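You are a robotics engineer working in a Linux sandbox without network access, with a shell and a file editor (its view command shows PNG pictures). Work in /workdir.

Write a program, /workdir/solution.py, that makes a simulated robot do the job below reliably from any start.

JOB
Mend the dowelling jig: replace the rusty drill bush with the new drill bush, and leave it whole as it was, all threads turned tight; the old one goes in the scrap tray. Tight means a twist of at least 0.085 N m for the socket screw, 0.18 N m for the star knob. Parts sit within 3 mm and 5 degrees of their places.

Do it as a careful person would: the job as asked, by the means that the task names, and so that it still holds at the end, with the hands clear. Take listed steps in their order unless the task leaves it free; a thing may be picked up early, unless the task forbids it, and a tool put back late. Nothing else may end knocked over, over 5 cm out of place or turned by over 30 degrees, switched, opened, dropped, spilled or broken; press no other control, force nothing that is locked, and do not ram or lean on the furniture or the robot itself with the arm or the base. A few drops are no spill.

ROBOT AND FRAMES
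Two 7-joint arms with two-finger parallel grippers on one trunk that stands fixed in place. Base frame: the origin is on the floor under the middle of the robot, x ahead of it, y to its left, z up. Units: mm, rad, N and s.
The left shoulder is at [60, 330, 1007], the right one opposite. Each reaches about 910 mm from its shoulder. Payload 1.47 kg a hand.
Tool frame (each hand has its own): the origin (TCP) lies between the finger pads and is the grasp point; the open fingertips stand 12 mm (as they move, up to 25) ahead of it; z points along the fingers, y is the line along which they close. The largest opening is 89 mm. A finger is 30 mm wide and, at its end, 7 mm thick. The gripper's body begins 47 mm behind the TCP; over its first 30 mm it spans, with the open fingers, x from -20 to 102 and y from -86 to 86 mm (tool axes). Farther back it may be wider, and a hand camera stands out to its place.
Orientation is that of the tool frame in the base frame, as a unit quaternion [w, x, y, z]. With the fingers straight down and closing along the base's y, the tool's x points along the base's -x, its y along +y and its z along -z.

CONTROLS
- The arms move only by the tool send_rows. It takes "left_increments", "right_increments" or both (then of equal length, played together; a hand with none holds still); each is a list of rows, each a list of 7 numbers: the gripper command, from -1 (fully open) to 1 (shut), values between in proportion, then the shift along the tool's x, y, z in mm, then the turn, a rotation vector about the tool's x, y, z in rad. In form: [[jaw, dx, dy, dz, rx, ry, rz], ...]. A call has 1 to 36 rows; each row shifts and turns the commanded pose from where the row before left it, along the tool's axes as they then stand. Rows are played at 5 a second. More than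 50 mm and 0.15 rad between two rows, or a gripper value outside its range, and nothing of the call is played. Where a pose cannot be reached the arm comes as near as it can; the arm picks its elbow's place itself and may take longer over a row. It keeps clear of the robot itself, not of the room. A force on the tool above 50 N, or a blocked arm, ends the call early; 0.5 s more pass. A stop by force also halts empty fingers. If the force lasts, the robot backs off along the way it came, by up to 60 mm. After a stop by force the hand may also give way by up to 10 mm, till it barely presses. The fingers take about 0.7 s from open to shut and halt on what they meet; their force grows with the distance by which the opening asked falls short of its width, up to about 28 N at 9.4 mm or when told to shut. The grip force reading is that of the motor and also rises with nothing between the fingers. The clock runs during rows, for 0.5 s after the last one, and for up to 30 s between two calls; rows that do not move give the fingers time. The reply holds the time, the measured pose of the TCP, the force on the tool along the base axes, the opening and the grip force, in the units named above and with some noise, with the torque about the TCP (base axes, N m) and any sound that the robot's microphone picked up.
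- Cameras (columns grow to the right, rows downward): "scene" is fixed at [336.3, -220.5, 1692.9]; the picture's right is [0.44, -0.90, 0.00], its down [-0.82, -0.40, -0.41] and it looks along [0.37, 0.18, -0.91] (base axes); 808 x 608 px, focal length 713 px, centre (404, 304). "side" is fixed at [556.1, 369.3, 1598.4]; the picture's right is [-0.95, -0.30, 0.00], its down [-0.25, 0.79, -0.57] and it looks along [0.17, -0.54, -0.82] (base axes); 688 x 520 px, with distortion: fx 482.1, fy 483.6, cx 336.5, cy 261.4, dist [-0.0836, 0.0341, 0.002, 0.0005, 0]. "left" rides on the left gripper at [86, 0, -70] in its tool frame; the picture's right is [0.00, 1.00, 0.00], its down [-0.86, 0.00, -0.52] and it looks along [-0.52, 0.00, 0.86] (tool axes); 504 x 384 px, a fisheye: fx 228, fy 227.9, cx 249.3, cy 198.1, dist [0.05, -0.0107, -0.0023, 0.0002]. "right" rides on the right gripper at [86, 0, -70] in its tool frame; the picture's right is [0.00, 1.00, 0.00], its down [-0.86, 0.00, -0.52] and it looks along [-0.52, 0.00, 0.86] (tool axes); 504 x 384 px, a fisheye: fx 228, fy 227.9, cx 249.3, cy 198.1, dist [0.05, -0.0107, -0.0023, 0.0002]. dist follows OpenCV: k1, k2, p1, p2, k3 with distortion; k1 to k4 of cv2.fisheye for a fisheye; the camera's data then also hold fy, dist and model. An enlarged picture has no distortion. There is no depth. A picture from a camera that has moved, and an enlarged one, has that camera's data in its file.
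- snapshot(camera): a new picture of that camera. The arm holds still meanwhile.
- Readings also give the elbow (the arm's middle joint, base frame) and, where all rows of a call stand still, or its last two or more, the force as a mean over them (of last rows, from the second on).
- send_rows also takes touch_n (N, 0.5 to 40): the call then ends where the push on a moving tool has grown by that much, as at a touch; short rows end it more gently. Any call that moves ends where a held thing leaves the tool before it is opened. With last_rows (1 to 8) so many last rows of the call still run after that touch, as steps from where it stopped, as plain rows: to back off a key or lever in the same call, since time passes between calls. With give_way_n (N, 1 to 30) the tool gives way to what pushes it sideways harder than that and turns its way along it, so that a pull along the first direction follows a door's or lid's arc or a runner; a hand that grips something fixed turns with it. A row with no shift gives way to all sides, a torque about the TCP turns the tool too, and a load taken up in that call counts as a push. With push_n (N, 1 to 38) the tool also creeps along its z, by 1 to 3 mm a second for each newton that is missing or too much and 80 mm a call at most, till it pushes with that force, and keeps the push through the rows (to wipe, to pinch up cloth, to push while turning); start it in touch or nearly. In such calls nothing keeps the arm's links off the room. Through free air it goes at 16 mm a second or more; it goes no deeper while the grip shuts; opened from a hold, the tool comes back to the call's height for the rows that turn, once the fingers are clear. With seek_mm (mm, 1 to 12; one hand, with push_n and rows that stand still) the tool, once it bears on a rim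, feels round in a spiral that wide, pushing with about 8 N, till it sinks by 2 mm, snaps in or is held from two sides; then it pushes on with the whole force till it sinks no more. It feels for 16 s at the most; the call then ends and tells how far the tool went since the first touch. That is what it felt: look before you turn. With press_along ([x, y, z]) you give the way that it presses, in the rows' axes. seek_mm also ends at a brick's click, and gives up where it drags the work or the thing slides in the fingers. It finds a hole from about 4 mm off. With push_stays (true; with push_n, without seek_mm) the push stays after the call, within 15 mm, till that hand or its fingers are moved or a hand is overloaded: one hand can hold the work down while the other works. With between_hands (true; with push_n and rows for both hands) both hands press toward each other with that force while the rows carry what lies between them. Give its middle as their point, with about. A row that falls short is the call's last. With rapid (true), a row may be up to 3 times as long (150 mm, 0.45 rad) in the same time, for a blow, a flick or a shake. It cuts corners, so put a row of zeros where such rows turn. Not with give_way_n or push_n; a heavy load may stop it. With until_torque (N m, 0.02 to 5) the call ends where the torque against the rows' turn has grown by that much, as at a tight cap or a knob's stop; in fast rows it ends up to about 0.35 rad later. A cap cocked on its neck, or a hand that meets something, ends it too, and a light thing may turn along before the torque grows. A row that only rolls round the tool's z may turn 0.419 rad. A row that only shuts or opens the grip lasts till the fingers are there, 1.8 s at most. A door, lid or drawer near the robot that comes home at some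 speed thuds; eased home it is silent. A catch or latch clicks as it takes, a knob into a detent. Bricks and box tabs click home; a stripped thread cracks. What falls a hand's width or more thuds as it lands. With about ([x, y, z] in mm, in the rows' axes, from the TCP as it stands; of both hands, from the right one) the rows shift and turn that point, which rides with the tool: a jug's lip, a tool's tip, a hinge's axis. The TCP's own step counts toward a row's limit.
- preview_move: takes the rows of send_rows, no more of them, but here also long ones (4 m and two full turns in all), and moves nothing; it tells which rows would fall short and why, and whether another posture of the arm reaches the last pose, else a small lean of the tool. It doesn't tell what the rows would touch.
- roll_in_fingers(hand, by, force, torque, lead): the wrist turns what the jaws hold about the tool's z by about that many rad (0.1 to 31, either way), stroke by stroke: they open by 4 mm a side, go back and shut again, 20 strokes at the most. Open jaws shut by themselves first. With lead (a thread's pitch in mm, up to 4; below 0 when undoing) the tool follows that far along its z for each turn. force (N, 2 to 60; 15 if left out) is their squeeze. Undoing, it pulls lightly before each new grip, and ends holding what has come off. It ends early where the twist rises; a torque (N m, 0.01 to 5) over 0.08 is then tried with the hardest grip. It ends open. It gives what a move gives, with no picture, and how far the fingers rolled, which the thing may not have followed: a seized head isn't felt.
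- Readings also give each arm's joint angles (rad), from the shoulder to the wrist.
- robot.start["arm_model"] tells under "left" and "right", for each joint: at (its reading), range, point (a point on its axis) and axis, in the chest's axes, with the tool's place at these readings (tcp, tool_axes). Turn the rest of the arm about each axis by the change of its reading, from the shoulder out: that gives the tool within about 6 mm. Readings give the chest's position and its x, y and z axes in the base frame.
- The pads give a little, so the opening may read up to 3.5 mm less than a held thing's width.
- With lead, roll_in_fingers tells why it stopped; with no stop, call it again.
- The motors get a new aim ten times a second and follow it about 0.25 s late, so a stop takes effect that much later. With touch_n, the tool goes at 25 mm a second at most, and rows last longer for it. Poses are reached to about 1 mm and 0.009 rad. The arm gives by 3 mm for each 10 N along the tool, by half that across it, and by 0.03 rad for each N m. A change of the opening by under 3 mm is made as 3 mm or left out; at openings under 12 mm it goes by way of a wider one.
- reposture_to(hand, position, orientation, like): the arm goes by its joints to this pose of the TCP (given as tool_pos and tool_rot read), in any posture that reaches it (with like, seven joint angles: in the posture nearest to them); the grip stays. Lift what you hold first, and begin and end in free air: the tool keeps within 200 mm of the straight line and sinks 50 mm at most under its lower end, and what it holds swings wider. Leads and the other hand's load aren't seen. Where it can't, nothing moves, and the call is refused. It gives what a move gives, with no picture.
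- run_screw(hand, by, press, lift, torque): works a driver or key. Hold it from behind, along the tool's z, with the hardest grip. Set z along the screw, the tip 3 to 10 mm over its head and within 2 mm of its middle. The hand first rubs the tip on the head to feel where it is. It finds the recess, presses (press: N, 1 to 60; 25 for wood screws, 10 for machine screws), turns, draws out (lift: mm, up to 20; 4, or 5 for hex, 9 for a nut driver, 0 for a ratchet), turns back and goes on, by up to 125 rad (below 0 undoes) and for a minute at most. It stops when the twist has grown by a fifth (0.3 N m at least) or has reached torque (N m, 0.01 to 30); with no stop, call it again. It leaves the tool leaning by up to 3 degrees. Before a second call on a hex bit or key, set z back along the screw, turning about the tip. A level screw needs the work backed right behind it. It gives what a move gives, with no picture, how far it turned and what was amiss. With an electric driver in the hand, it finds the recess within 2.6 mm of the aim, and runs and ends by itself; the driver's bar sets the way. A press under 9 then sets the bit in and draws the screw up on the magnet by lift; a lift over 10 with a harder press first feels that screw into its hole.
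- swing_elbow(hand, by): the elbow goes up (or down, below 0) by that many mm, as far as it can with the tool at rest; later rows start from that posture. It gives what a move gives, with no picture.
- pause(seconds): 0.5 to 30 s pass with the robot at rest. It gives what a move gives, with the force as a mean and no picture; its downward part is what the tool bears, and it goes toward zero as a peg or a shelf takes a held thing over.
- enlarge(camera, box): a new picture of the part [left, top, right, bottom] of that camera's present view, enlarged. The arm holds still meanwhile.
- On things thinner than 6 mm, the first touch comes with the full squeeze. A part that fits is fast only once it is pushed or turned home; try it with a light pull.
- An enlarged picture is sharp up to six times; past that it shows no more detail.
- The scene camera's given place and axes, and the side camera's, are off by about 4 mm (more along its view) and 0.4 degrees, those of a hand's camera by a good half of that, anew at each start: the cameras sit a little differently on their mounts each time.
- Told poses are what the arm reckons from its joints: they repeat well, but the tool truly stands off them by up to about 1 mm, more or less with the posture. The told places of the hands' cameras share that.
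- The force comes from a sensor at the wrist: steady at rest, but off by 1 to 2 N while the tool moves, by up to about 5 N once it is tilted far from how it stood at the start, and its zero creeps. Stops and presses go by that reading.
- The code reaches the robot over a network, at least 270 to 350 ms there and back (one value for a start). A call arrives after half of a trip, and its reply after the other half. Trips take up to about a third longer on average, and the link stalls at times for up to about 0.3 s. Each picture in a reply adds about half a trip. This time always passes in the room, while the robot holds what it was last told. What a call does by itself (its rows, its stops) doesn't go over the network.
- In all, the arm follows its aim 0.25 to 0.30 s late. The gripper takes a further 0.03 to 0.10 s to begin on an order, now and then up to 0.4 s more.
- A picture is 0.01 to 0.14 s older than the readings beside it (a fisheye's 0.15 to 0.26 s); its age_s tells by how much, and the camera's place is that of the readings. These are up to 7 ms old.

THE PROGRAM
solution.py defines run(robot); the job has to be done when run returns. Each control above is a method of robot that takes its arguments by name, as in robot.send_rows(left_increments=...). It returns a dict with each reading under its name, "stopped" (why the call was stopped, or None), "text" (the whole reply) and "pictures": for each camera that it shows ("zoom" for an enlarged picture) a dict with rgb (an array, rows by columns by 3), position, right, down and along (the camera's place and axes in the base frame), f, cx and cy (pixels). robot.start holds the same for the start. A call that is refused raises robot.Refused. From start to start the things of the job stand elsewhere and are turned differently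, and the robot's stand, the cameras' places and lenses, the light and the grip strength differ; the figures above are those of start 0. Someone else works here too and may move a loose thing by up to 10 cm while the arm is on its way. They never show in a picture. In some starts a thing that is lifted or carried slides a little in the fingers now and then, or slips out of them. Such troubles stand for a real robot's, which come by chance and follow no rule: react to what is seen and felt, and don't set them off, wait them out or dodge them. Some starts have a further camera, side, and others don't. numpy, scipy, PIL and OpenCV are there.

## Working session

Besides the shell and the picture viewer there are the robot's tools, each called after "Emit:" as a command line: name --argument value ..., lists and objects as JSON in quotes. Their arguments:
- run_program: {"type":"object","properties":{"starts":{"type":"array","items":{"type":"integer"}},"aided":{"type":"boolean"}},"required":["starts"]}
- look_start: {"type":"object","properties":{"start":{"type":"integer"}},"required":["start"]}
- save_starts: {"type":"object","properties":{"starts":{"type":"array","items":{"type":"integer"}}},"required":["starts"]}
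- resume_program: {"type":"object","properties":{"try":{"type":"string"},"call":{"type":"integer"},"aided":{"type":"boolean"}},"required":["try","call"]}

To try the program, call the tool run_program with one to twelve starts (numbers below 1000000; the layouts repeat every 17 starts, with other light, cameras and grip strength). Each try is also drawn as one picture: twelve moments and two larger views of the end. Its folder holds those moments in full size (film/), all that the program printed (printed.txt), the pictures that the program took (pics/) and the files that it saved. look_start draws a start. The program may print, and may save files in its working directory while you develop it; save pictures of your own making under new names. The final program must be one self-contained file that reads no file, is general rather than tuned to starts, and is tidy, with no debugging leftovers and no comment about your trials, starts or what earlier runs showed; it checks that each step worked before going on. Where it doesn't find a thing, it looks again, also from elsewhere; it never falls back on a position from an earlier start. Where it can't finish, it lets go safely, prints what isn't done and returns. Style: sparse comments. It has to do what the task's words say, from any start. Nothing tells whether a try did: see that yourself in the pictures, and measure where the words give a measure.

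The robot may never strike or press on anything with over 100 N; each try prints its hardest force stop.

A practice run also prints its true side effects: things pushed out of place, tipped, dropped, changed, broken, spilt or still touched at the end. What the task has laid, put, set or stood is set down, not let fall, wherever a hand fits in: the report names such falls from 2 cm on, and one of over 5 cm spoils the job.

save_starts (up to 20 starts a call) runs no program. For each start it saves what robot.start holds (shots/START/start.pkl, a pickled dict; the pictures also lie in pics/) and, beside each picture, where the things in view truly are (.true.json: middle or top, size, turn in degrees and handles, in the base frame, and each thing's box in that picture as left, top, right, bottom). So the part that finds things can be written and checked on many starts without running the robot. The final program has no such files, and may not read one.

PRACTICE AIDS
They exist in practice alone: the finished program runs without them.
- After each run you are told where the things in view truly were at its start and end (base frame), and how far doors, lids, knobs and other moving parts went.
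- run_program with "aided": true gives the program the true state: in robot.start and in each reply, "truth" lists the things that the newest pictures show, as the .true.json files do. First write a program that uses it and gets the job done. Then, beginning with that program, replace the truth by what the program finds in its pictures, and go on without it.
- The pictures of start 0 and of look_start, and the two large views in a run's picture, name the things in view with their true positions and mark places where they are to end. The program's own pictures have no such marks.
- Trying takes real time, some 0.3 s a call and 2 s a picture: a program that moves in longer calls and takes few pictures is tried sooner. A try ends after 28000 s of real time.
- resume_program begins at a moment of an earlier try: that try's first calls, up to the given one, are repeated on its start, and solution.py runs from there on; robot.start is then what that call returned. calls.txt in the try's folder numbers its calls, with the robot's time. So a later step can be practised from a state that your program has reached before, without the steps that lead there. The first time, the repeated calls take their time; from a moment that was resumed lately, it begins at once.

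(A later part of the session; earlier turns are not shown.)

```bash
cd /workdir && ls && wc -l src/*.py dev/*.py && cat build.sh && cat dev/hook.py
```

```text
__pycache__
build.sh
dev
dims.py
ed.py
fing.py
lay.py
lg.sh
lt.sh
m.png
m0.png
m1.png
m2.png
mends.pkl
mock.py
mont.py
ms.py
pics
res.py
runs
shots
show.py
solution.py
src
src_020
src_024
start0
t1.py
t10.py
t11.py
t12.py
t2.py
t3.py
t4.py
t5.py
t6.py
t7.py
t8.py
t9.py
vt.py
vv.py
   274 src/a_geometry.py
   184 src/b_vision.py
   150 src/c_world.py
   248 src/d_arm.py
   176 src/e_bench.py
   432 src/f_hands.py
   700 src/g_job.py
   104 dev/base0.py
    52 dev/base1.py
    22 dev/e1.py
    12 dev/e2.py
    19 dev/e3.py
    31 dev/e4.py
    37 dev/e5.py
    27 dev/e6.py
    33 dev/e7.py
    21 dev/e8.py
   132 dev/hook.py
     3 dev/tw2.py
    20 dev/tw3.py
     8 dev/x_end.py
    52 dev/x_key.py
  2737 total
#!/bin/bash
# build.sh [dev [tweakfile]]
cd /workdir
cat src/[a-g]_*.py > solution.py
if [ "$1" = dev ]; then cat dev/hook.py >> solution.py; [ -n "$2" ] && cat "$2" >> solution.py; fi
python3 -m py_compile solution.py && wc -l solution.py


# ---- development hook
import builtins, pickle, sys, time, traceback
np.set_printoptions(precision=2, suppress=True, linewidth=200)
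_LOG = open('log.txt', 'w'); _SH = []; _S = {'n': 0, 'job': None, 'truth': [], 't0': time.process_time()}
def log(*a): builtins.print(*a, file=_LOG, flush=True)
def print(*a):
    log('>>>', *a)
    if not a[0].startswith((' ', 'Not', 'The jig')): _save(a[0])
    if a[0].startswith((' ', 'Not', 'The jig')): builtins.print(f"#{_S['n']}", *a)
def _who(k=2, n=4):
    f = sys._getframe(k); out = []
    while f and len(out) < n:
        if f.f_code.co_name not in ('send', 'follow', 'call', '_call', 'attempt', '<lambda>', 'w', 'enlarge', 'picture', 'zoom', '_settle', '_inspect', '_refine', '_sight', '<genexpr>'): out.append(f.f_code.co_name)
        f = f.f_back
    return '<'.join(out)
_call0 = Link.call
def _call(self, control, **a):
    _S['n'] += 1
    r = _call0(self, control, **a)
    if 'truth' in r and r.get('pictures'): _S['truth'] = r['truth']
    n = 'left' if 'left_increments' in a or a.get('hand') == 'left' or a.get('camera') == 'left' else 'right'
    if control == 'enlarge':
        log(f"#{_S['n']} enlarge {a['camera']} {a['box']} {_who()}"); return r
    J = _S['job']; arm = getattr(J, n); T = arm.pose
    rows = a.get(n + '_increments', [])
    opt = {k: v for k, v in a.items() if k in ('touch_n', 'push_n', 'until_torque', 'seek_mm')}
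    log(f"#{_S['n']} {r['time_s']:.0f}s {n[0]} {_who()} x{len(rows)} {opt or ''} p{T[:3,3].round(1)} tilt{np.degrees(np.arccos(min(1,-T[2,2]))):.1f} r {arm.roll(T):.2f} w{arm.width} F{arm.force.round(1)} Tz{arm.torque[2]} {(r['stopped'] or '')[:95]}")
    f = sys._getframe(1)
    while f and not isinstance(f.f_locals.get('self'), Turner): f = f.f_back
    if f:
        s = f.f_locals['self']
        if hasattr(s, 'idle'): log(f"        twist {s.twist:.3f} load {s.load.round(1)}" + (f" depth {s.depth:.2f} miss {(T[:3,:3].T @ (carry(T, s.about) - s.head))[:2].round(2)}" if isinstance(s, Socket) else ''))
    for l in r['text'].split('\n'):
        if 'sound' in l or 'hear' in l: log('   !!', l)
    return r
Link.call = _call
_NAMES = {'jig': 'dowelling jig body', 'hex key': 'tee handle hex key', 'new bush': 'drill bush', 'rusty bush': 'rusty drill bush'}
def _true(part, T):
    pts = carry(T, part.shape.skin); L = part.shape.skin; c = carry(T, (L.min(0) + L.max(0)) / 2)
    c_ = [t for t in _S['truth'] if _NAMES.get(part.name, part.name) in t['name']]
    if not c_: return f'c{c.round(1)} yaw {np.degrees(yaw_of(T)):.1f} tilt {np.degrees(tilt_of(T)):.1f}'
    t = min(c_, key=lambda t: norm(np.subtract(t.get('centre', t.get('top')), c)))
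    return f"c{c.round(1)} yaw {np.degrees(yaw_of(T)):.1f} tilt {np.degrees(tilt_of(T)):.1f} | err {(c - t.get('centre', t.get('top'))).round(1)} true yaw {t.get('yaw')} tilt {t.get('tilt')}"
_zoom0 = Bench.zoom
def _zoom(self, camera, points, *subjects):
    v = _zoom0(self, camera, points, *subjects); _S['view'] = v
    _SH.append(dict(n=_S['n'], tag=_who(2, 2), png=cv2.imencode('.jpg', v.rgb[..., ::-1], [1, 96])[1], f=v.f, centre=v.centre, pose=v.pose, cover=v.cover.solids, marks=[], truth=_S['truth'], tool=self.right.pose, items=[]))
    return v
Bench.zoom = _zoom
def _mark(job, part, T, fig=True):
    shape = job.figure(part) if fig else part.shape
    _SH[-1]['marks'].append(_S['view'].samples(shape, T)[1]); _SH[-1]['items'].append((part.name, T, shape.edges, shape.skin, shape.solids))
    return _S['view'].score(shape, T)
_match0 = Bench.match
def _match(self, view, part, T, *a, **k):
    r, F = _match0(self, view, part, T, *a, **k); _mark(self, part, F)
    log(f'     match[{len(_SH)-1}] {part.name} {r:.2f} moved {apart(T, F):.1f}', _true(part, F)); return r, F
Bench.match = _match
_scan0 = Bench.scan
def _scan(self, view, part, *a):
    t = time.process_time(); R = _scan0(self, view, part, *a)
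    for r, F in R[:3]: log(f'     scan[{len(_SH)-1}] {part.name} {r:.2f}', _true(part, F), f'{time.process_time()-t:.1f}s')
    if R: _mark(self, part, R[0][1])
    return R
Bench.scan = _scan
_refine0 = Handler.refine
def _refine(self, arm, part, *a):
    T = part.pose; r = _refine0(self, arm, part, *a)
    log(f'     refine[{len(_SH)-1}] {part.name} {r} {_mark(self, part, part.pose, False):.2f} moved {(part.pose-T)[:3,3].round(2)}', _true(part, part.pose)); return r
Handler.refine = _refine
_inspect0 = Handler.inspect
def _inspect(self, arm):
    part = arm.held; O = part.offset
    try: _inspect0(self, arm)
    finally: log(f'     inspect[{len(_SH)-1}] {part.name} {_mark(self, part, part.pose):.2f} off {part.offset[:3,3].round(2)} moved {(part.offset-O)[:3,3].round(2)} turn {np.degrees(rotvec(part.offset @ inv(O))).round(1)}', _true(part, part.pose), f'tip {_S["view"].score(key_tip_shape(), part.pose):.2f}' if part is self.key else '')
Handler.inspect = _inspect
_plan0 = Handler.plan
def _plan(self, part, *a, **k):
    t = time.process_time(); p = _plan0(self, part, *a, **k)
    if p:
        T = part.pose @ p.grasp; G = p.goal @ p.grasp
        log(f'     plan {part.name} {p.arm.name} w{p.grip.width} at {T[:3,3].round(0)} slope {np.degrees(np.arccos(min(1,-T[2,2]))):.0f} roll {p.arm.roll(T):.2f} -> {G[:3,3].round(0)} slope {np.degrees(np.arccos(min(1,-G[2,2]))):.0f} roll {p.arm.roll(G):.2f} {time.process_time()-t:.1f}s')
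    else: log(f'     plan {part.name} NONE {time.process_time()-t:.1f}s')
    return p
Handler.plan = _plan
_sight0 = Job.sight
def _sight(self, arm, part):
    _sight0(self, arm, part); log('     bias', arm.bias, arm.mount[:3, 3], 'mend', arm.name, arm.mend[:3, 3], np.degrees(rotvec(arm.mend)), _true(part, part.pose))
Job.sight = _sight
_settle0 = Arm.settle
def _settle(self, goal, point=(0, 0, 0), *a, **k):
    _settle0(self, goal, point, *a, **k); log('     settled', (carry(goal, point) - carry(self.pose, point)).round(2), 'steady' if self.steady[0] is self.link.readings else '')
Arm.settle = _settle
_STATES = {}
def _save(name):
    J = _S['job']; ix = lambda p: None if p is None else p.name if isinstance(p, Arm) else J.parts.index(p)
    st = J.link.robot.start
    start = {k: v for k, v in st.items() if k not in ('truth', 'text')}
    start['pictures'] = {c: dict(p, rgb=p['rgb'].shape) for c, p in st['pictures'].items()}
    _STATES[name] = pickle.dumps(dict(n=_S['n'], start=start, readings={k: v for k, v in J.link.readings.items() if k not in ('truth', 'text', 'pictures')},
        parts=[(p.name, ix(p.parent), p.offset, p.lost, p.seat and (ix(p.seat[0]), p.seat[1])) for p in J.parts],
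        cams=[(a.sighted, a.sightings, a.mount, a.bias) for a in (J.right, J.left)], arms=[(a.sag, a.mend, a.jaw, ix(a.held), a.held and a.held.grips.index(a.held_grip), a.held_width) for a in (J.right, J.left)],
        fixed=J.fixed, old=ix(J.old), home=J.home, turned={ix(p): v for p, v in J.turned.items()},
        sets={k: [ix(p) for p in getattr(J, k)] for k in ('free', 'seized')}))
def _load(robot):
    import base64, zlib
    s = pickle.loads(zlib.decompress(base64.b64decode(STATE)))
    for p in s['start']['pictures'].values(): p['rgb'] = np.zeros(p['rgb'], np.uint8)
    class Proxy:
        start = s['start']
        def __getattr__(self, k): return getattr(robot, k)
    J = Job(Proxy()); J.link.readings = s['readings']; _S['n'] = s['n']
    at = lambda i: None if i is None else getattr(J, i) if isinstance(i, str) else J.parts[i]
    for p, (p.name, parent, p.offset, p.lost, seat) in zip(J.parts, s['parts']): p.parent, p.seat = at(parent), seat and [at(seat[0]), seat[1]]
    for a, (a.sag, a.mend, a.jaw, held, grip, a.held_width) in zip((J.right, J.left), s['arms']): a.held = at(held); a.held_grip = a.held and a.held.grips[grip]
    for a, (a.sighted, a.sightings, a.mount, a.bias) in zip((J.right, J.left), s['cams']): pass
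    J.fixed, J.old, J.home, J.turned = s['fixed'], at(s['old']), s['home'], {at(i): v for i, v in s['turned'].items()}
    for k, v in s['sets'].items(): setattr(J, k, {at(i) for i in v})
    steps = J.steps(); names = [n for n, _ in steps]; J.steps = lambda: steps[names.index(FIRST):]
    return J
def run(robot):
    J = _S['job'] = _load(robot) if 'STATE' in globals() else Job(robot)
    try:
        if 'TWEAK' in globals(): TWEAK(J)
        J.work()
    except Exception:
        log(traceback.format_exc()); builtins.print(traceback.format_exc()[-600:])
    finally:
        log('sag', J.right.sag, 'cpu', time.process_time() - _S['t0'])
        pickle.dump(_SH, open('shots.pkl', 'wb')); pickle.dump(_STATES, open('states.pkl', 'wb'))
```

```bash
cd /workdir && cat src/a_geometry.py src/b_vision.py
```

```text
"""Mend the dowelling jig: swap its rusty drill bush for the new one. Units: mm, rad, N."""
from functools import lru_cache
from itertools import product

import cv2
import numpy as np
from scipy.spatial import ConvexHull
from scipy.spatial.transform import Rotation

PI = np.pi
UP = np.array([0.0, 0.0, 1.0])


# ---------------------------------------------------------------- geometry

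def frame(pos=(0, 0, 0), yaw=0.0, pitch=0.0, roll=0.0):
    cy, sy, cp, sp, cr, sr = (f(a) for a in (yaw, pitch, roll) for f in (np.cos, np.sin))
    return np.array([[cy * cp, cy * sp * sr - sy * cr, cy * sp * cr + sy * sr, pos[0]],
                     [sy * cp, sy * sp * sr + cy * cr, sy * sp * cr - cy * sr, pos[1]],
                     [-sp, cp * sr, cp * cr, pos[2]], [0, 0, 0, 1]])


def axes(x, y, z, pos):
    T = np.eye(4)
    T[:3] = np.column_stack([x, y, z, pos])
    return T


def twist(shift, turn, about):
    """The motion that turns by a rotation vector about a point and then shifts."""
    T = np.eye(4)
    T[:3, :3] = Rotation.from_rotvec(turn).as_matrix()
    T[:3, 3] = np.add(about, shift) - T[:3, :3] @ about
    return T


def raised(T, height):
    return frame((0, 0, height)) @ T


def carry(T, X):
    return np.asarray(X, float) @ T[:3, :3].T + T[:3, 3]


def rotvec(T):
    return Rotation.from_matrix(T[:3, :3]).as_rotvec()


def yaw_of(T):
    return np.arctan2(T[1, 0], T[0, 0])


def tilt_of(T):
    return np.arccos(np.clip(T[2, 2], -1, 1))


def wrap(angle, period=2 * PI):
    return (angle + period / 2) % period - period / 2


def unit(v):
    return v / (np.linalg.norm(v, axis=-1, keepdims=True) + 1e-12)


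def apart(A, B):
    return np.linalg.norm(A[:3, 3] - B[:3, 3])


def grid(*ranges):
    return np.stack(np.meshgrid(*ranges, indexing='ij'), -1).reshape(-1, len(ranges))


def spread(low, high, step):
    return np.linspace(low, high, int(np.ceil((high - low) / step)) + 1)


inv, norm = np.linalg.inv, np.linalg.norm


# ---------------------------------------------------------------- shapes

class Shape:
    """Convex solids, points on their skin, and edge samples (point, tangent, rounding radius)."""

    def __init__(self, step=2.5):
        self.step, self.solids = step, []
        self.edges, self.skin = np.zeros((0, 7)), np.zeros((0, 3))

    def curve(self, points, tangents, radius=0.0):
        rows = np.column_stack([points, unit(tangents), np.full(len(points), radius)])
        self.edges = np.vstack([self.edges, rows])
        return self

    def line(self, a, b, radius=0.0):
        n = max(2, int(norm(np.subtract(b, a)) / self.step))
        along = np.tile(np.subtract(b, a, dtype=float), (n, 1))
        return self.curve(a + along * (np.arange(n)[:, None] + 0.5) / n, along, radius)

    def ring(self, r, z, at=(0, 0), lobes=0.0, radius=0.0):
        t = np.linspace(0, 2 * PI, 48 if lobes else int(10 + 2 * r), endpoint=False)
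        r = r + lobes * np.cos(6 * t)
        points = np.column_stack([at[0] + r * np.cos(t), at[1] + r * np.sin(t), 0 * t + z])
        return self.curve(points, np.roll(points, -1, 0) - np.roll(points, 1, 0), radius)

    def solid(self, corners):
        planes = np.unique(ConvexHull(corners).equations.round(3), axis=0)
        low, high = corners.min(0), corners.max(0)
        points = grid(*(spread(a, b, 2 * self.step) for a, b in zip(low, high)))
        depth = (points @ planes[:, :3].T + planes[:, 3]).max(1)
        self.skin = np.vstack([self.skin, corners, points[abs(depth) < 0.1]])
        self.solids.append((planes, corners, (low + high) / 2, norm(high - low) / 2))
        return self

    def box(self, length, width, z0, z1, at=(0, 0), radius=0.0):
        low = np.array([at[0] - length / 2, at[1] - width / 2, z0]) + radius
        high = np.array([at[0] + length / 2, at[1] + width / 2, z1]) - radius
        corners = grid(*zip(low, high))
        for i in range(8):
            for bit in (1, 2, 4):
                if not i & bit:
                    self.line(corners[i], corners[i | bit], radius)
        if radius:
            corners = (corners[:, None] + radius * unit(grid(*[(-1.0, 0.0, 1.0)] * 3))).reshape(-1, 3)
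        return self.solid(corners[ConvexHull(corners).vertices])

    def rod(self, r, z0, z1, at=(0, 0), chamfer=0.0):
        self.ring(r, z0 + chamfer, at).ring(r, z1 - chamfer, at)
        return self.line((*at, z0 + chamfer), (*at, z1 - chamfer), r).core(r, z0, z1, at)

    def core(self, r, z0, z1, at=(0, 0)):
        t, z = grid(np.arange(12) * PI / 6, spread(z0, z1, 2 * self.step)).T
        return self.solid(np.column_stack([at[0] + r * np.cos(t), at[1] + r * np.sin(t), z]))

    def add(self, other, T=np.eye(4), outlined=True):
        """Take in another shape at a pose; without outline it only hides and blocks."""
        if outlined:
            edges = other.edges
            self.curve(carry(T, edges[:, :3]), edges[:, 3:6] @ T[:3, :3].T, edges[:, 6])
            self.skin = np.vstack([self.skin, carry(T, other.skin)])
        back = inv(T)
        for planes, corners, mid, size in other.solids:
            self.solids.append((planes @ back, carry(T, corners), carry(T, mid), size))
        return self

    def hides(self, points, eye):
        hidden, rays = np.zeros(len(points), bool), eye - points
        ways = unit(rays)
        for planes, _, mid, size in self.solids:
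            to_mid = mid - points
            near = (to_mid ** 2).sum(1) - np.maximum((to_mid * ways).sum(1), 0) ** 2 < size ** 2
            near &= ~hidden
            if near.any():
                rate = rays[near] @ planes[:, :3].T + 1e-9
                t = -(points[near] @ planes[:, :3].T + planes[:, 3] + 0.15) / rate
                enter = np.where(rate < 0, t, 0).max(1)
                hidden[near] = np.maximum(enter, 0) < np.where(rate > 0, t, 1).min(1)
        return hidden

    def outline(self, T, eye, cover=None, most=None):
        """Base-frame points and tangents of the edges that an eye can see."""
        edges = self.edges
        if most and len(edges) > most:
            edges = edges[np.linspace(0, len(edges) - 1, most).astype(int)]
        local = carry(inv(T), eye)
        rounded = edges[:, 6] > 0
        side = unit(np.cross(edges[:, 3:6], local - edges[:, :3])) * edges[:, 6:]
        points = np.vstack([edges[:, :3] + side, (edges[:, :3] - side)[rounded]])
        tangents = np.vstack([edges[:, 3:6], edges[rounded, 3:6]])
        seen = ~self.hides(points, local)
        points, tangents = carry(T, points[seen]), tangents[seen] @ T[:3, :3].T
        seen = np.ones(len(points), bool) if cover is None else ~cover.hides(points, eye)
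        return points[seen], tangents[seen]


BUSH_SEATS = [(-32, -10), (0, -10), (32, -10)]
SCREW_SEATS = [(-57, -10), (57, -10)]
STUD, PINS = (0, 17), [(-40, 17), (40, 17)]
THREAD = 5.0        # a free screw stands this much over a tight one


def body_shape():
    shape = Shape().box(144, 56, 0, 30).rod(3, 30, 67, STUD, 0.8)
    for at in BUSH_SEATS:
        shape.ring(7.5, 30, at)
    return shape


def plate_shape():
    shape = Shape().box(136, 52, 0, 10)
    for at in PINS:
        shape.rod(3, 10, 19, at, 0.8)
    for at in BUSH_SEATS:
        shape.ring(7.7, 10, at)
    return shape


def bar_shape():
    shape = Shape().box(100, 18, 0, 16)
    for u, z in grid((-40, 0, 40), (0, 16)):
        shape.ring(3.7, z, (u, 0))
    return shape


def knob_shape():
    shape = Shape().rod(7, 0, 8).core(12.1, 8.5, 22)
    for turn in range(3):
        shape.add(Shape().box(28.5, 7, 9, 21.5), frame(yaw=turn * PI / 3), False)
    return shape.ring(13.85, 9, lobes=1.75).ring(12.5, 20.8, lobes=1.75, radius=1.2)


def bush_shape():
    shape = Shape(1.5).rod(7, 0.8, 20).rod(10, 20, 24).rod(7, 24, 39.2).core(6.2, 0, 40)
    return shape.ring(6.2, 40).ring(6.2, 0).ring(4.1, 39.9).ring(4.1, 0.1)


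def screw_shape():
    return Shape(1.5).rod(3, 0, 20).rod(5, 20, 26, chamfer=0.3)


def key_shape():
    return Shape().box(76, 20, 92, 112, radius=4).rod(2.7, 0, 92)


def key_tip_shape():
    shape, turns = Shape(2.0), np.arange(7) * PI / 3 + PI / 6
    corners = 2.89 * np.column_stack([np.cos(turns), np.sin(turns), 0 * turns])
    for corner in corners[1:]:
        shape.line(corner, corner + 26 * UP)
    shape.step = 0.3
    for a, b in zip(corners, corners[1:]):
        shape.line(a, b)
    shape.step = 2.0
    return shape.solid(np.vstack([corners, corners + 40 * UP]))


def block_shape():
    return Shape().box(36, 40, 0, 45).ring(3.5, 45)


def holder_shape():
    return Shape().box(30, 100, 0, 16)


def board_shape():
    return Shape(6.0).box(310, 640, -9, 0).box(40, 40, 0, 14, (80, 261))


def tray_shape():
    shape = Shape().box(76, 100, 0, 4)
    for side in (-1, 1):
        shape.box(3, 108, 0, 21, (side * 40.5, 0)).box(84, 3, 0, 21, (0, side * 53))
    shape.edges = shape.edges[:0]
    for side, (x, y, z, radius) in product((-1, 1), ((41.5, 53.8, 22, 1.5), (42.4, 54.7, 0, 0))):
        shape.line((side * x, -46, z), (side * x, 46, z), radius).line((-34, side * y, z), (34, side * y, z), radius)
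    return shape


def tip_ahead(width):
    return float(np.interp(width, [0, 14, 20, 30, 40, 52, 70, 89], [24.5, 25, 25, 24.7, 24, 22.4, 18.5, 12]))


@lru_cache(None)
def finger_shape(width, grow=0.0):
    shape, tip = Shape(2.0), tip_ahead(width) + grow
    for side in (-1, 1):
        for wide, thick, back in ((30, 7.3, 0), (16, 14.2, 8), (27, 17, 41), (18, 27, 44), (18, 40, 53)):
            shape.box(wide + 2 * grow, thick + 2 * grow, tip - 70, tip - back, (0, side * (width + thick) / 2))
    return shape


@lru_cache(None)
def hand_points(width):
    body = Shape(3.5).box(44, 172, -110, -45).box(84, 60, -110, -45, (62, 0))
    return np.vstack([finger_shape(width).skin, body.skin, Shape(8.0).core(58, -300, -110).skin])


# ---------------------------------------------------------------- seeing

FREE = np.eye(6)        # ways to move: shift x, y, z, then turn x, y, z
SHIFT, FLAT, LEVEL, STANDING = (FREE[:, ways] for ways in ([0, 1], [0, 1, 5], [0, 1, 2, 5], [0, 1, 3, 4, 5]))


def pixels_of(picture, points):
    """Where points show in a camera's whole, distorted picture."""
    x, y, z = ((points - picture['position']) @ picture[k] for k in ('right', 'down', 'along'))
    r, k = np.hypot(x, y) + 1e-9, picture.get('dist', [0] * 4)
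    if picture.get('model') == 'fisheye':
        t = np.arctan2(r, z)
        scale = t * np.polyval([*k[3::-1], 1], t * t) / r
    else:
        z = np.maximum(z, 1.0)
        scale = np.polyval([k[1], k[0], 1], np.minimum(r / z, 1.0) ** 2) / z
    return [picture['cx'], picture['cy']] + picture['f'] * np.column_stack([scale * x, scale * y])


def camera_pose(picture):
    T = axes(*(picture[k] for k in ('right', 'down', 'along', 'position')))
    T[:3, :3] = Rotation.from_matrix(T[:3, :3]).as_matrix()
    return T


class View:
    """An enlarged picture, its camera's pose and what hides parts of it."""

    def __init__(self, picture, pose, cover=None):
        self.rgb, self.pose, self.cover = picture['rgb'], pose, cover
        self.f, self.centre = picture['f'], np.array([picture['cx'], picture['cy']])
        self.size = np.array(self.rgb.shape[1::-1])
        self.tone = np.log(self.rgb.astype(np.float32) + 25)
        self._slopes, self._maps = {}, {}

    @property
    def eye(self):
        return self.pose[:3, 3]

    def project(self, points):
        local = (points - self.eye) @ self.pose[:3, :3]
        depth = np.maximum(local[..., 2:], 1.0)
        return self.centre + self.f * local[..., :2] / depth, depth[..., 0] / self.f

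    def inside(self, pixels):
        return ((pixels > 3) & (pixels < self.size - 4)).all(-1)

    def slopes(self, blur):
        blur = 2 ** (round(2 * np.log2(np.clip(blur, 1, 6))) / 2)
        if blur not in self._slopes:
            smooth = cv2.GaussianBlur(self.tone, (0, 0), blur) * blur / 8
            self._slopes[blur] = [cv2.Sobel(smooth, cv2.CV_32F, *d) for d in ((1, 0), (0, 1))]
        return self._slopes[blur]

    def samples(self, shape, T, most=None):
        """Visible edge points, their pixels and normals, and the mm that a pixel spans there."""
        points, tangents = shape.outline(T, self.eye, self.cover, most)
        pixels, scale = self.project(points)
        way = (self.project(points + 0.1 * tangents)[0] - pixels) * scale[:, None]
        keep = self.inside(pixels) & (norm(way, axis=1) > 0.02)
        return points[keep], pixels[keep], unit(way[keep]) @ [[0, 1], [-1, 0]], scale[keep]

    def offsets(self, shape, T, reach):
        """For each visible edge point: the way (base frame) and distance to the picture's edge."""
        points, pixels, normals, scale = self.samples(shape, T)
        if len(points) < 8:
            return points, points, scale * 0, scale * 0
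        steps = np.linspace(-1, 1, 21)
        span = np.maximum(reach / scale, 2.5)
        probe = (pixels[:, None] + (span[:, None] * steps)[..., None] * normals[:, None]).astype(np.float32)
        gx, gy = (cv2.remap(g, probe, None, cv2.INTER_LINEAR) for g in self.slopes(np.median(span) / 7))
        nx, ny = normals.T[:, :, None, None]
        power = norm(gx * nx + gy * ny, axis=2) - norm(gy * nx - gx * ny, axis=2)
        before, mid, after = power[:, :-2], power[:, 1:-1], power[:, 2:]
        merit = np.sqrt(np.maximum(mid, 0)) * np.exp(-1.2 * steps[1:-1] ** 2) * (mid >= np.maximum(before, after))
        row, best = np.arange(len(points)), merit.argmax(1)
        before, mid, after = before[row, best], mid[row, best], after[row, best]
        fine = np.clip((after - before) / (2 * (2 * mid - before - after) + 1e-9), -0.5, 0.5)
        distance = (steps[best + 1] + 0.1 * fine) * span * scale
        weight = np.clip((mid - 0.007) / 0.028, 0, 1) * (merit[row, best] > 0)
        ways = np.column_stack([normals, -((pixels - self.centre) * normals).sum(1) / self.f])
        return points, ways @ self.pose[:3, :3].T, distance, weight

    def score(self, shape, T):
        """The share of the visible outline that the picture bears out."""
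        slack = 0.35 + self.project(T[:3, 3])[1]
        points, _, distance, weight = self.offsets(shape, T, 2 * slack)
        return (np.sqrt(weight) * (abs(distance) < slack)).sum() / max(len(points), 25, len(shape.edges) / 5)

    def edge_maps(self, slack):
        """Edge strength in eight directions, widened by so many pixels."""
        slack = max(1, int(round(slack)))
        if slack not in self._maps:
            gx, gy = self.slopes(slack / 3)
            maps = []
            for t in np.arange(8) * PI / 8:
                c, s = np.cos(t), np.sin(t)
                power = norm(gx * c + gy * s, axis=2) - 2 * norm(gy * c - gx * s, axis=2)
                power = np.sqrt(np.clip((power - 0.01) / 0.08, 0, 1)).astype(np.float32)
                power = cv2.dilate(power, np.ones((2 * slack - 1,) * 2, np.uint8))
                maps.append(cv2.GaussianBlur(power, (0, 0), slack / 2))
            self._maps[slack] = np.pad(np.stack(maps)[:, 1:-1, 1:-1], ((0, 0), (1, 1), (1, 1)))
        return self._maps[slack]

    def sweep(self, shape, poses, radius, step):
        """Slide each pose over a level square; give (merit, best pose) for each, best first."""
        span = spread(-radius, radius, step)
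        shifts, found = grid(span, span, [0.0]), []
        maps = self.edge_maps(0.7 * step / self.project(poses[0][:3, 3])[1])
        for T in poses:
            points, _, normals, _ = self.samples(shape, T, 220)
            if len(points) < 12:
                continue
            bins = np.rint(np.arctan2(normals[:, 1], normals[:, 0]) * 8 / PI).astype(int) % 8
            pixels = np.clip(np.rint(self.project(points + shifts[:, None])[0]), 0, self.size - 1).astype(int)
            merit = maps[bins, pixels[..., 1], pixels[..., 0]].sum(1) / max(len(points), 25, min(len(shape.edges) / 5, 44))
            found.append((merit.max(), frame(shifts[merit.argmax()]) @ T))
        return sorted(found, key=lambda f: -f[0])

    def colour_share(self, shape, T, test):
        """The share of the shape's visible area that passes a colour test."""
        points = carry(T, shape.skin + 0.15 * (shape.skin.mean(0) - shape.skin))
        pixels = self.project(points)[0]
        keep = self.inside(pixels)
        if self.cover is not None:
            keep &= ~self.cover.hides(points, self.eye)
        if keep.sum() < 5:
            return 0.0
        u, v = pixels[keep].astype(int).T
        return test(*self.rgb[v, u].T.astype(float)).mean()


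def distinct(rated, shape, most):
    """The (rating, pose) pairs, best first, with only so many at one place."""
    kept, middle = [], shape.skin.mean(0)
    for rating, T in sorted(rated, key=lambda f: -f[0]):
        if sum(norm(carry(T, middle) - carry(F, middle)) < 18 for _, F in kept) < most:
            kept.append((rating, T))
    return kept


def robust(distance, weight, reach):
    return np.sqrt(weight) * np.clip(1 - (distance / reach) ** 2, 0, 1)


def fit(views, shape, T, ways=FLAT, reach=2.5, about=None, stiffness=0.3):
    """Move a shape in the given ways until its outline lies on the pictures' edges."""
    for span in np.geomspace(reach, 0.6, 6):
        centre = T[:3, 3] if about is None else carry(T, about)
        A, b = [np.diag([1, 1, 1, 20, 20, 20]) * stiffness], [np.zeros(6)]
        for view in views:
            points, normals, distance, weight = view.offsets(shape, T, span)
            w = robust(distance, weight, max(span, 2.5 * view.project(centre)[1]))
            A.append(np.hstack([normals, np.cross(points - centre, normals)]) * w[:, None])
            b.append(distance * w)
        step = ways @ np.linalg.lstsq(np.vstack(A) @ ways, np.concatenate(b), rcond=None)[0]
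        T = twist(step[:3], step[3:], centre) @ T
    return T


def calibrate(views, tools, shape, poses):
    """From one still shape, found in each of several hand pictures: its pose and the camera seat's error."""
    told = [inv(tool) @ view.pose for view, tool in zip(views, tools)]
    A = np.vstack([np.hstack([np.eye(2), -tool[:2, :2]]) for tool in tools])
    x, y, *shift = np.linalg.lstsq(A, np.concatenate([T[:2, 3] for T in poses]), rcond=None)[0]
    T = frame((x, y, np.mean([T[2, 3] for T in poses])), yaw_of(poses[0]))
    error = np.array([*shift, 0, 0, 0, 0])
    prior = np.diag([0.3, 0.3, 100, 300, 300, 300])
    for span in np.geomspace(2.0, 0.6, 7):
        A, b = [np.hstack([np.zeros((6, 4)), prior])], [-prior @ error]
        for view, tool, seat in zip(views, tools, told):
            view.pose = tool @ twist(error[:3], error[3:], seat[:3, 3]) @ seat
            points, normals, distance, weight = view.offsets(shape, T, span)
            w, R = robust(distance, weight, max(span, 1.0)), tool[:3, :3]
            thing = np.hstack([normals, np.cross(points - T[:3, 3], normals)]) @ LEVEL
            camera = np.hstack([normals @ R, np.cross(points - view.eye, normals) @ R])
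            A.append(np.hstack([thing, -camera]) * w[:, None])
            b.append(distance * w)
        step = np.linalg.lstsq(np.vstack(A), np.concatenate(b), rcond=None)[0]
        T = twist(step[:3], step[3] * UP, T[:3, 3]) @ T
        error += step[4:]
    return T, twist(error[:3], error[3:], told[0][:3, 3])
```

```bash
cd /workdir && cat src/c_world.py src/d_arm.py
```

```text
# ---------------------------------------------------------------- things

def is_blue(r, g, b):
    return (b > 1.5 * r + 8) & (b > 1.1 * g)


def is_red(r, g, b):
    return (r > 1.45 * g + 8) & (r > 1.45 * b)


def is_painted(r, g, b):
    return is_blue(r, g, b) | is_red(r, g, b)


def is_brown(r, g, b):
    return (r > 1.2 * g + 4) & (r > 1.3 * b + 4)


def is_yellow(r, g, b):
    return (g > 1.9 * b + 10) & (r > 0.9 * g) & (r < 1.35 * g)


class Grip:
    """Pads close on a part at a point; the hand's x axis takes one of the headings."""

    def __init__(self, point, width, depth, headings, gap=12, roll=0.0):
        self.point, self.width, self.depth = np.array(point, float), width, depth
        self.base = frame(point, roll=roll)
        self.headings, self.opening = headings, min(width + gap, 89)

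    def tool(self, heading, lean=0.0, depth=None, aside=0.0):
        """The tool's pose in the part's frame."""
        ahead = tip_ahead(self.width) - (self.depth if depth is None else depth)
        return self.base @ frame(yaw=heading, roll=PI) @ frame(pitch=lean) @ frame((aside, 0, -ahead))

    def spans(self, shape, tool):
        """Whether nothing wider than the grip comes between the pads."""
        x, y, z = carry(inv(tool), shape.skin).T
        return (abs(y[(abs(x) < 16) & (z < tip_ahead(self.width) + 1)]) < self.width / 2 + 1).all()


class Part:
    """A thing whose pose is kept in its parent's frame: another part, a hand, or none."""

    def __init__(self, name, shape, period=0.0, colour=None, grips=(), travel=0.0, rests=(0,), props=()):
        self.name, self.shape, self.period, self.colour, self.grips = name, shape, period, colour, grips
        self.travel = travel                                        # how far it slides into or out of its seat
        self.rests = [frame(roll=roll) for roll in rests]           # how it can lie on a level floor
        self.props = [frame(pitch=p, roll=r) for p, r in props]     # how it may lean on something
        self.middle = (shape.skin.min(0) + shape.skin.max(0)) / 2
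        self.parent, self.offset, self.seat = None, None, None
        self.lost = self.undone = False

    @property
    def pose(self):
        return self.offset if self.parent is None else self.parent.pose @ self.offset

    @pose.setter
    def pose(self, T):
        self.offset = T if self.parent is None else inv(self.parent.pose) @ T

    def attach(self, parent, T=None):
        T = self.pose if T is None else T
        self.parent = parent
        self.pose = T

    @property
    def seated(self):
        return self.seat is not None and self.parent is self.seat[0]

    def at_home(self, short=0.0):
        """Whether it lies straight in its seat, and no more than so much short of the bottom."""
        if not self.seated:
            return False
        off = inv(self.seat[1]) @ self.offset
        proud = (carry(off, self.shape.skin) - self.shape.skin)[:, 2].max()
        return proud < short + 4 and (self.period < 2 or abs(wrap(yaw_of(off), self.period)) < 0.2)

    def caught(self):
        """Whether it stands anywhere along the way into its seat."""
        if self.seat is None:
            return False
        off = inv(self.seat[0].pose @ self.seat[1]) @ self.pose
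        ends = carry(off, [(0, 0, 0), (0, 0, self.travel - off[2, 3])])
        return -4 < off[2, 3] < self.travel + 2 and tilt_of(off) < 0.35 and norm(ends[:, :2], axis=1).min() < 3.5

    def rides_on(self, other):
        return self is other or (isinstance(self.parent, Part) and self.parent.rides_on(other))

    def resting(self, rest, xy, yaw, floor):
        """The pose that lies in this rest on a level floor, its middle over xy."""
        T = frame(yaw=yaw) @ rest
        return frame((*(xy - carry(T, self.middle)[:2]), floor - carry(T, self.shape.skin)[:, 2].min())) @ T

    def postures(self, step, floors, bottom):
        """(rest, yaw, floor) for all the ways to lie on the floors, or to lean with one end on the bottom."""
        for rest, floor in [*product(self.rests, floors), *product(self.props, [bottom])]:
            period = self.period if abs(rest[2, 2]) > 0.999 else 2 * PI
            for yaw in spread(0, period, step)[:-1] if period else [0]:
                yield rest, yaw, floor


class Plate(Part):
    """Undone screws hang in the plate, or stand on whatever is under it."""
    screws = ()

    def attach(self, parent, T=None):
        super().attach(parent, T)
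        for screw in self.screws:
            if screw.seated and screw.undone:
                screw.offset = raised(screw.seat[1], THREAD if self.seated else 10 * (parent is None))


class Relief:
    """The height of whatever stands on the bench, in 1 mm cells."""
    CORNER, CELLS = np.array([300, -900]), (900, 1800)

    def __init__(self, shapes, bench):
        self.height, self.grown = np.full(self.CELLS, bench, np.float32), {}
        solids = [corners for shape in shapes for _, corners, _, _ in shape.solids]
        for corners in sorted(solids, key=lambda c: c[:, 2].max()):
            hull = cv2.convexHull(np.rint(16 * (corners[:, :2] - self.CORNER)[:, ::-1]).astype(np.int32))
            cv2.fillConvexPoly(self.height, hull, float(corners[:, 2].max()), cv2.LINE_8, 4)

    def cells(self, points):
        return tuple(np.clip(np.rint(points[..., :2] - self.CORNER), 0, np.subtract(self.CELLS, 1)).astype(int).T)

    def under(self, points, margin=0):
        if margin not in self.grown:
            disc = cv2.getStructuringElement(cv2.MORPH_ELLIPSE, (2 * margin + 1,) * 2)
            self.grown[margin] = cv2.dilate(self.height, disc)
        return self.grown[margin][self.cells(points)]

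    def clearance(self, points, T, margin):
        points = carry(T, points)
        return (points[:, 2] - self.under(points, margin)).min()

    def buried(self, points, floor):
        """The share of the points that lie within things higher than a floor."""
        under = self.under(points)
        return ((under > floor) & (points[:, 2] < under - 3)).mean()

    def room(self, floor):
        """For each cell, the signed distance to the nearest thing; the floor's own edge may come nearer."""
        free = self.height < floor + 2
        outside, inside, edge = (cv2.distanceTransform(cells.astype(np.uint8), cv2.DIST_L2, 5)
                                 for cells in (free, ~free, self.height > floor - 2))
        return np.minimum(outside - inside, np.where(edge > 6, edge + 14, edge - 7))


# ---------------------------------------------------------------- the arms

class Trouble(Exception):
    """A step did not work; it may be tried again."""


class Stuck(Trouble):
    """A part would not come out."""


class Link:
    """The robot, and its newest readings."""

    def __init__(self, robot):
        self.robot, self.readings = robot, robot.start

    def call(self, control, **arguments):
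        try:
            reply = getattr(self.robot, control)(**arguments)
        except self.robot.Refused as why:
            raise Trouble(f'{control} was refused: {why}')
        if 'left_tool_pos' in reply:
            self.readings = reply
        return reply

    def enlarge(self, camera, whole, points):
        """An enlarged picture that holds the points; whole is a plain picture with the camera's data."""
        pixels = pixels_of(whole, points)
        size = np.array(whole['rgb'].shape[1::-1])
        half = np.minimum(max(np.ptp(pixels, axis=0).max() / 2, size[0] / 20), size / 2)
        middle = np.clip((pixels.min(0) + pixels.max(0)) / 2, half, size - half)
        box = [int(v) for v in (*(middle - half), *(middle + half))]
        return self.call('enlarge', camera=camera, box=box)['pictures']['zoom']


class Arm:
    WRIST, CRANK, LENGTH = 247, 76, 648     # TCP to wrist, the wrist's offset, wrist to shoulder at most
    ROLL = 2.8                              # usable travel of the last joint, either way

    def __init__(self, link, name):
        self.link, self.name, self.side = link, name, 1 if name == 'right' else -1
        start = link.readings
        self.shoulder = np.add(start['chest position'], start['arm_model'][name]['point'][0])
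        self.whole = start['pictures'][name]
        self.sag, self.mend, self.sighted = 0.0, np.eye(4), False
        self.sightings, self.steady = [], (None, None)
        self.mount, self.bias = inv(self.told) @ camera_pose(self.whole), np.zeros(3)
        self.jaw = 1 - 2 * self.width / 89
        self.held = self.held_grip = self.held_width = None
        self.idle = self.force

    def read(self, what):
        return self.link.readings[f'{self.name}_{what}']

    @property
    def told(self):
        T = frame(self.read('tool_pos'))
        T[:3, :3] = Rotation.from_quat(np.roll(self.read('tool_rot'), -1)).as_matrix()
        return T

    @property
    def pose(self):
        """The tool's pose; a picture tells it more finely than a reading does."""
        readings, T = self.steady
        return raised(T if readings is self.link.readings else self.told, self.sag)

    @property
    def width(self):
        return self.read('gripper_width')

    @property
    def force(self):
        return np.array(self.link.readings.get(f'{self.name}_mean force', self.read('wrist_force')))

    @property
    def torque(self):
        return np.array(self.read('torque'))

    @property
    def turn(self):
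        return self.roll(self.pose)

    def outward(self, pos, z):
        way = (pos - self.WRIST * z - self.shoulder) * [1, 1, 0]
        return unit(way - (way @ z) * z)

    def spare(self, T):
        """How much farther the arm could stretch at a pose."""
        pos, z = T[:3, 3], T[:3, 2]
        return self.LENGTH - norm(pos - self.WRIST * z - self.CRANK * self.outward(pos, z) - self.shoulder)

    def strain(self, T):
        return 0.05 * max(40 - self.spare(T), 0)

    def roll(self, T):
        """The turn of the hand from camera outward: about what the last joint has to give."""
        out = self.outward(T[:3, 3], T[:3, 2])
        return np.arctan2(-out @ T[:3, 1], out @ T[:3, 0])

    def posed(self, pos, roll=0.0, z=-UP):
        out = self.outward(np.asarray(pos, float), z)
        return axes(out, np.cross(z, out), z, pos) @ frame(yaw=roll)

    def reaches(self, T, rise=0.0):
        return abs(self.roll(T)) < 2.6 and 10 < min(self.spare(T), self.spare(raised(T, rise))) < 290

    def between(self, start, goal, step, turn):
        """Poses from start to goal; the hand rolls the way that the last joint can go."""
        first, last = self.roll(start), self.roll(goal)
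        if abs(first) > 2:
            joint = self.side * self.read('joint angles')[6]
            first = joint + wrap(first - joint)
        if abs(last) > 2.7:
            last = first + wrap(last - first)
        swing = abs(last - first) + 1.1 * norm(goal[:3, 2] - start[:3, 2]) + apart(start, goal) / 450
        n = int(max(apart(start, goal) / step, swing / turn)) + 1
        mixed = (start + (goal - start) * i / n for i in range(1, n + 1))
        return [self.posed(T[:3, 3], first + (last - first) * (i + 1) / n, unit(T[:3, 2]))
                for i, T in enumerate(mixed)]

    def rows_through(self, poses, start=None):
        rows, here = [], self.pose if start is None else start
        for T in poses:
            step = inv(here) @ T
            n = int(max(norm(step[:3, 3]) / 48, norm(rotvec(step)) / 0.148)) + 1
            part = twist([0, 0, 0], rotvec(step) / n, np.zeros(3))[:3, :3]
            shift = step[:3, 3] / n
            for _ in range(n):
                rows.append([self.jaw, *shift, *rotvec(step) / n])
                shift = part.T @ shift
            here = T
        return rows

    def rest_rows(self, n=1):
        return [[self.jaw, 0, 0, 0, 0, 0, 0]] * n

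    def shift_rows(self, shift, n=1):
        return [[self.jaw, *(self.pose[:3, :3].T @ shift / n), 0, 0, 0]] * n

    def roll_rows(self, angle, about, ahead=0.0, most=0.4, axis=UP):
        """Rows that roll the hand about an axis through a point of the tool."""
        n = int(max(abs(angle) / most, np.hypot(angle * norm(np.cross(about, axis)), ahead) / 1.85)) + 1
        turn = axis * angle / n
        return [[self.jaw, *twist(axis * ahead / n, turn, about)[:3, 3], *turn]] * n

    def send(self, rows, **options):
        """Play rows; gives why they were stopped, if they were."""
        stopped = None
        for i in range(0, len(rows), 36):
            options[f'{self.name}_increments'] = np.array(rows[i:i + 36], float).tolist()
            stopped = self.link.call('send_rows', **options)['stopped']
            if stopped:
                break
        self.check_hold(stopped)
        return stopped

    def check_hold(self, stopped):
        part = self.held
        if part and ('left the tool' in (stopped or '') or self.width < self.held_width - 4):
            self.forget()
            part.lost = True
            raise Trouble(f'the {part.name} left the fingers')

    def arrive(self, stopped, goal):
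        if stopped or apart(self.pose, goal) > 8 or norm(rotvec(inv(self.pose) @ goal)) > 0.06:
            raise Trouble(f'the {self.name} arm did not get there ({stopped})')

    def follow(self, poses):
        self.arrive(self.send(self.rows_through(poses)), poses[-1])

    def move(self, goal, step=30.0):
        self.follow(self.between(self.pose, goal, step, 0.14))

    def feel(self, goal, step=2.0, force=4.0):
        """Go to a near pose until something is touched; gives the distance that was left."""
        self.send(self.rows_through(self.between(self.pose, goal, step, 0.05)), touch_n=force)
        return self.pose[2, 3] - goal[2, 3]

    def settle(self, goal, point=(0, 0, 0), within=0.5):
        """Correct the pose until a point of the tool stands where the goal has it."""
        for _ in range(3):
            if within < 0.6 and self.steady[0] is not self.link.readings:
                self.picture(carry(self.pose, [point]))
            miss = carry(goal, point) - carry(self.pose, point)
            turn = rotvec(goal @ inv(self.pose))
            if norm(miss[:2]) < within and abs(miss[2]) < 1 and norm(turn) < 0.012:
                return
            miss -= 0.2 * unit(miss)
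            self.follow([twist(miss, turn * (norm(turn) > 0.008), carry(self.pose, point)) @ self.pose])

    def press(self, force=1):
        """Come to push with a force, which then stays."""
        self.send(self.rest_rows(5), push_n=force)

    def set_jaw(self, width):
        self.jaw = float(np.clip(1 - 2 * width / 89, -1, 1))

    def shut(self, part, grip):
        self.jaw = 1.0
        self.send(self.rest_rows())
        if not -3.5 < self.width - grip.width < 4.5:
            raise Trouble(f'the fingers closed to {self.width} mm on the {part.name}')

    def hold(self, part, grip):
        """Take the part to be in the fingers, which have centred it."""
        self.held, self.held_grip, self.held_width = part, grip, self.width
        part.attach(self)
        part.offset = frame((0, -carry(part.offset, grip.point)[1], 0)) @ part.offset

    def forget(self, parent=None):
        if self.held:
            self.held.attach(parent)
        self.held = None

    def release(self, opening, parent=None):
        self.forget(parent)
        self.set_jaw(opening)
        self.send(self.rest_rows())

    def unfold(self, goal):
        """Go to a pose in free air, in the posture with the elbow straight up."""
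        way = goal[:3, 3] - self.shoulder
        like = [self.side * np.arctan2(way[1], way[0]), 0.4, 0, 1.5, 0, 1.2, self.side * self.roll(goal)]
        self.link.call('reposture_to', hand=self.name, position=(goal[:3, 3] - self.sag * UP).tolist(),
                       orientation=np.roll(Rotation.from_matrix(goal[:3, :3]).as_quat(), 1).tolist(),
                       like=[float(q) for q in like])

    def learn_mount(self):
        """Split the camera's told poses into a mount that rides on the tool and a bias that does not."""
        tools, lenses = np.swapaxes(self.sightings, 0, 1)
        A = np.vstack([np.hstack([T[:3, :3], np.eye(3)[:, :2]]) for T in tools])
        *at, dx, dy = np.linalg.lstsq(A, (lenses - tools)[:, :3, 3].ravel(), rcond=None)[0]
        turn = Rotation.from_matrix((inv(tools) @ lenses)[:, :3, :3]).mean().as_rotvec()
        self.mount, self.bias, self.sighted = twist(at, turn, np.zeros(3)), np.array([dx, dy, 0]), True

    def picture(self, points):
        """An enlarged picture from the hand's camera that holds the points."""
        lens = self.pose @ self.mend @ self.mount
        whole = dict(self.whole, **dict(zip(('right', 'down', 'along', 'position'), lens[:3].T)))
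        picture = self.link.enlarge(self.name, whole, points)
        self.sightings.append((self.told, camera_pose(picture)))
        if self.sighted:
            self.learn_mount()
        self.steady = self.link.readings, frame(-self.bias) @ camera_pose(picture) @ inv(self.mount)
        fingers = Shape().add(finger_shape(round(self.width), 0.7), self.pose, False)
        return View(picture, self.pose @ self.mend @ self.mount, fingers)
```

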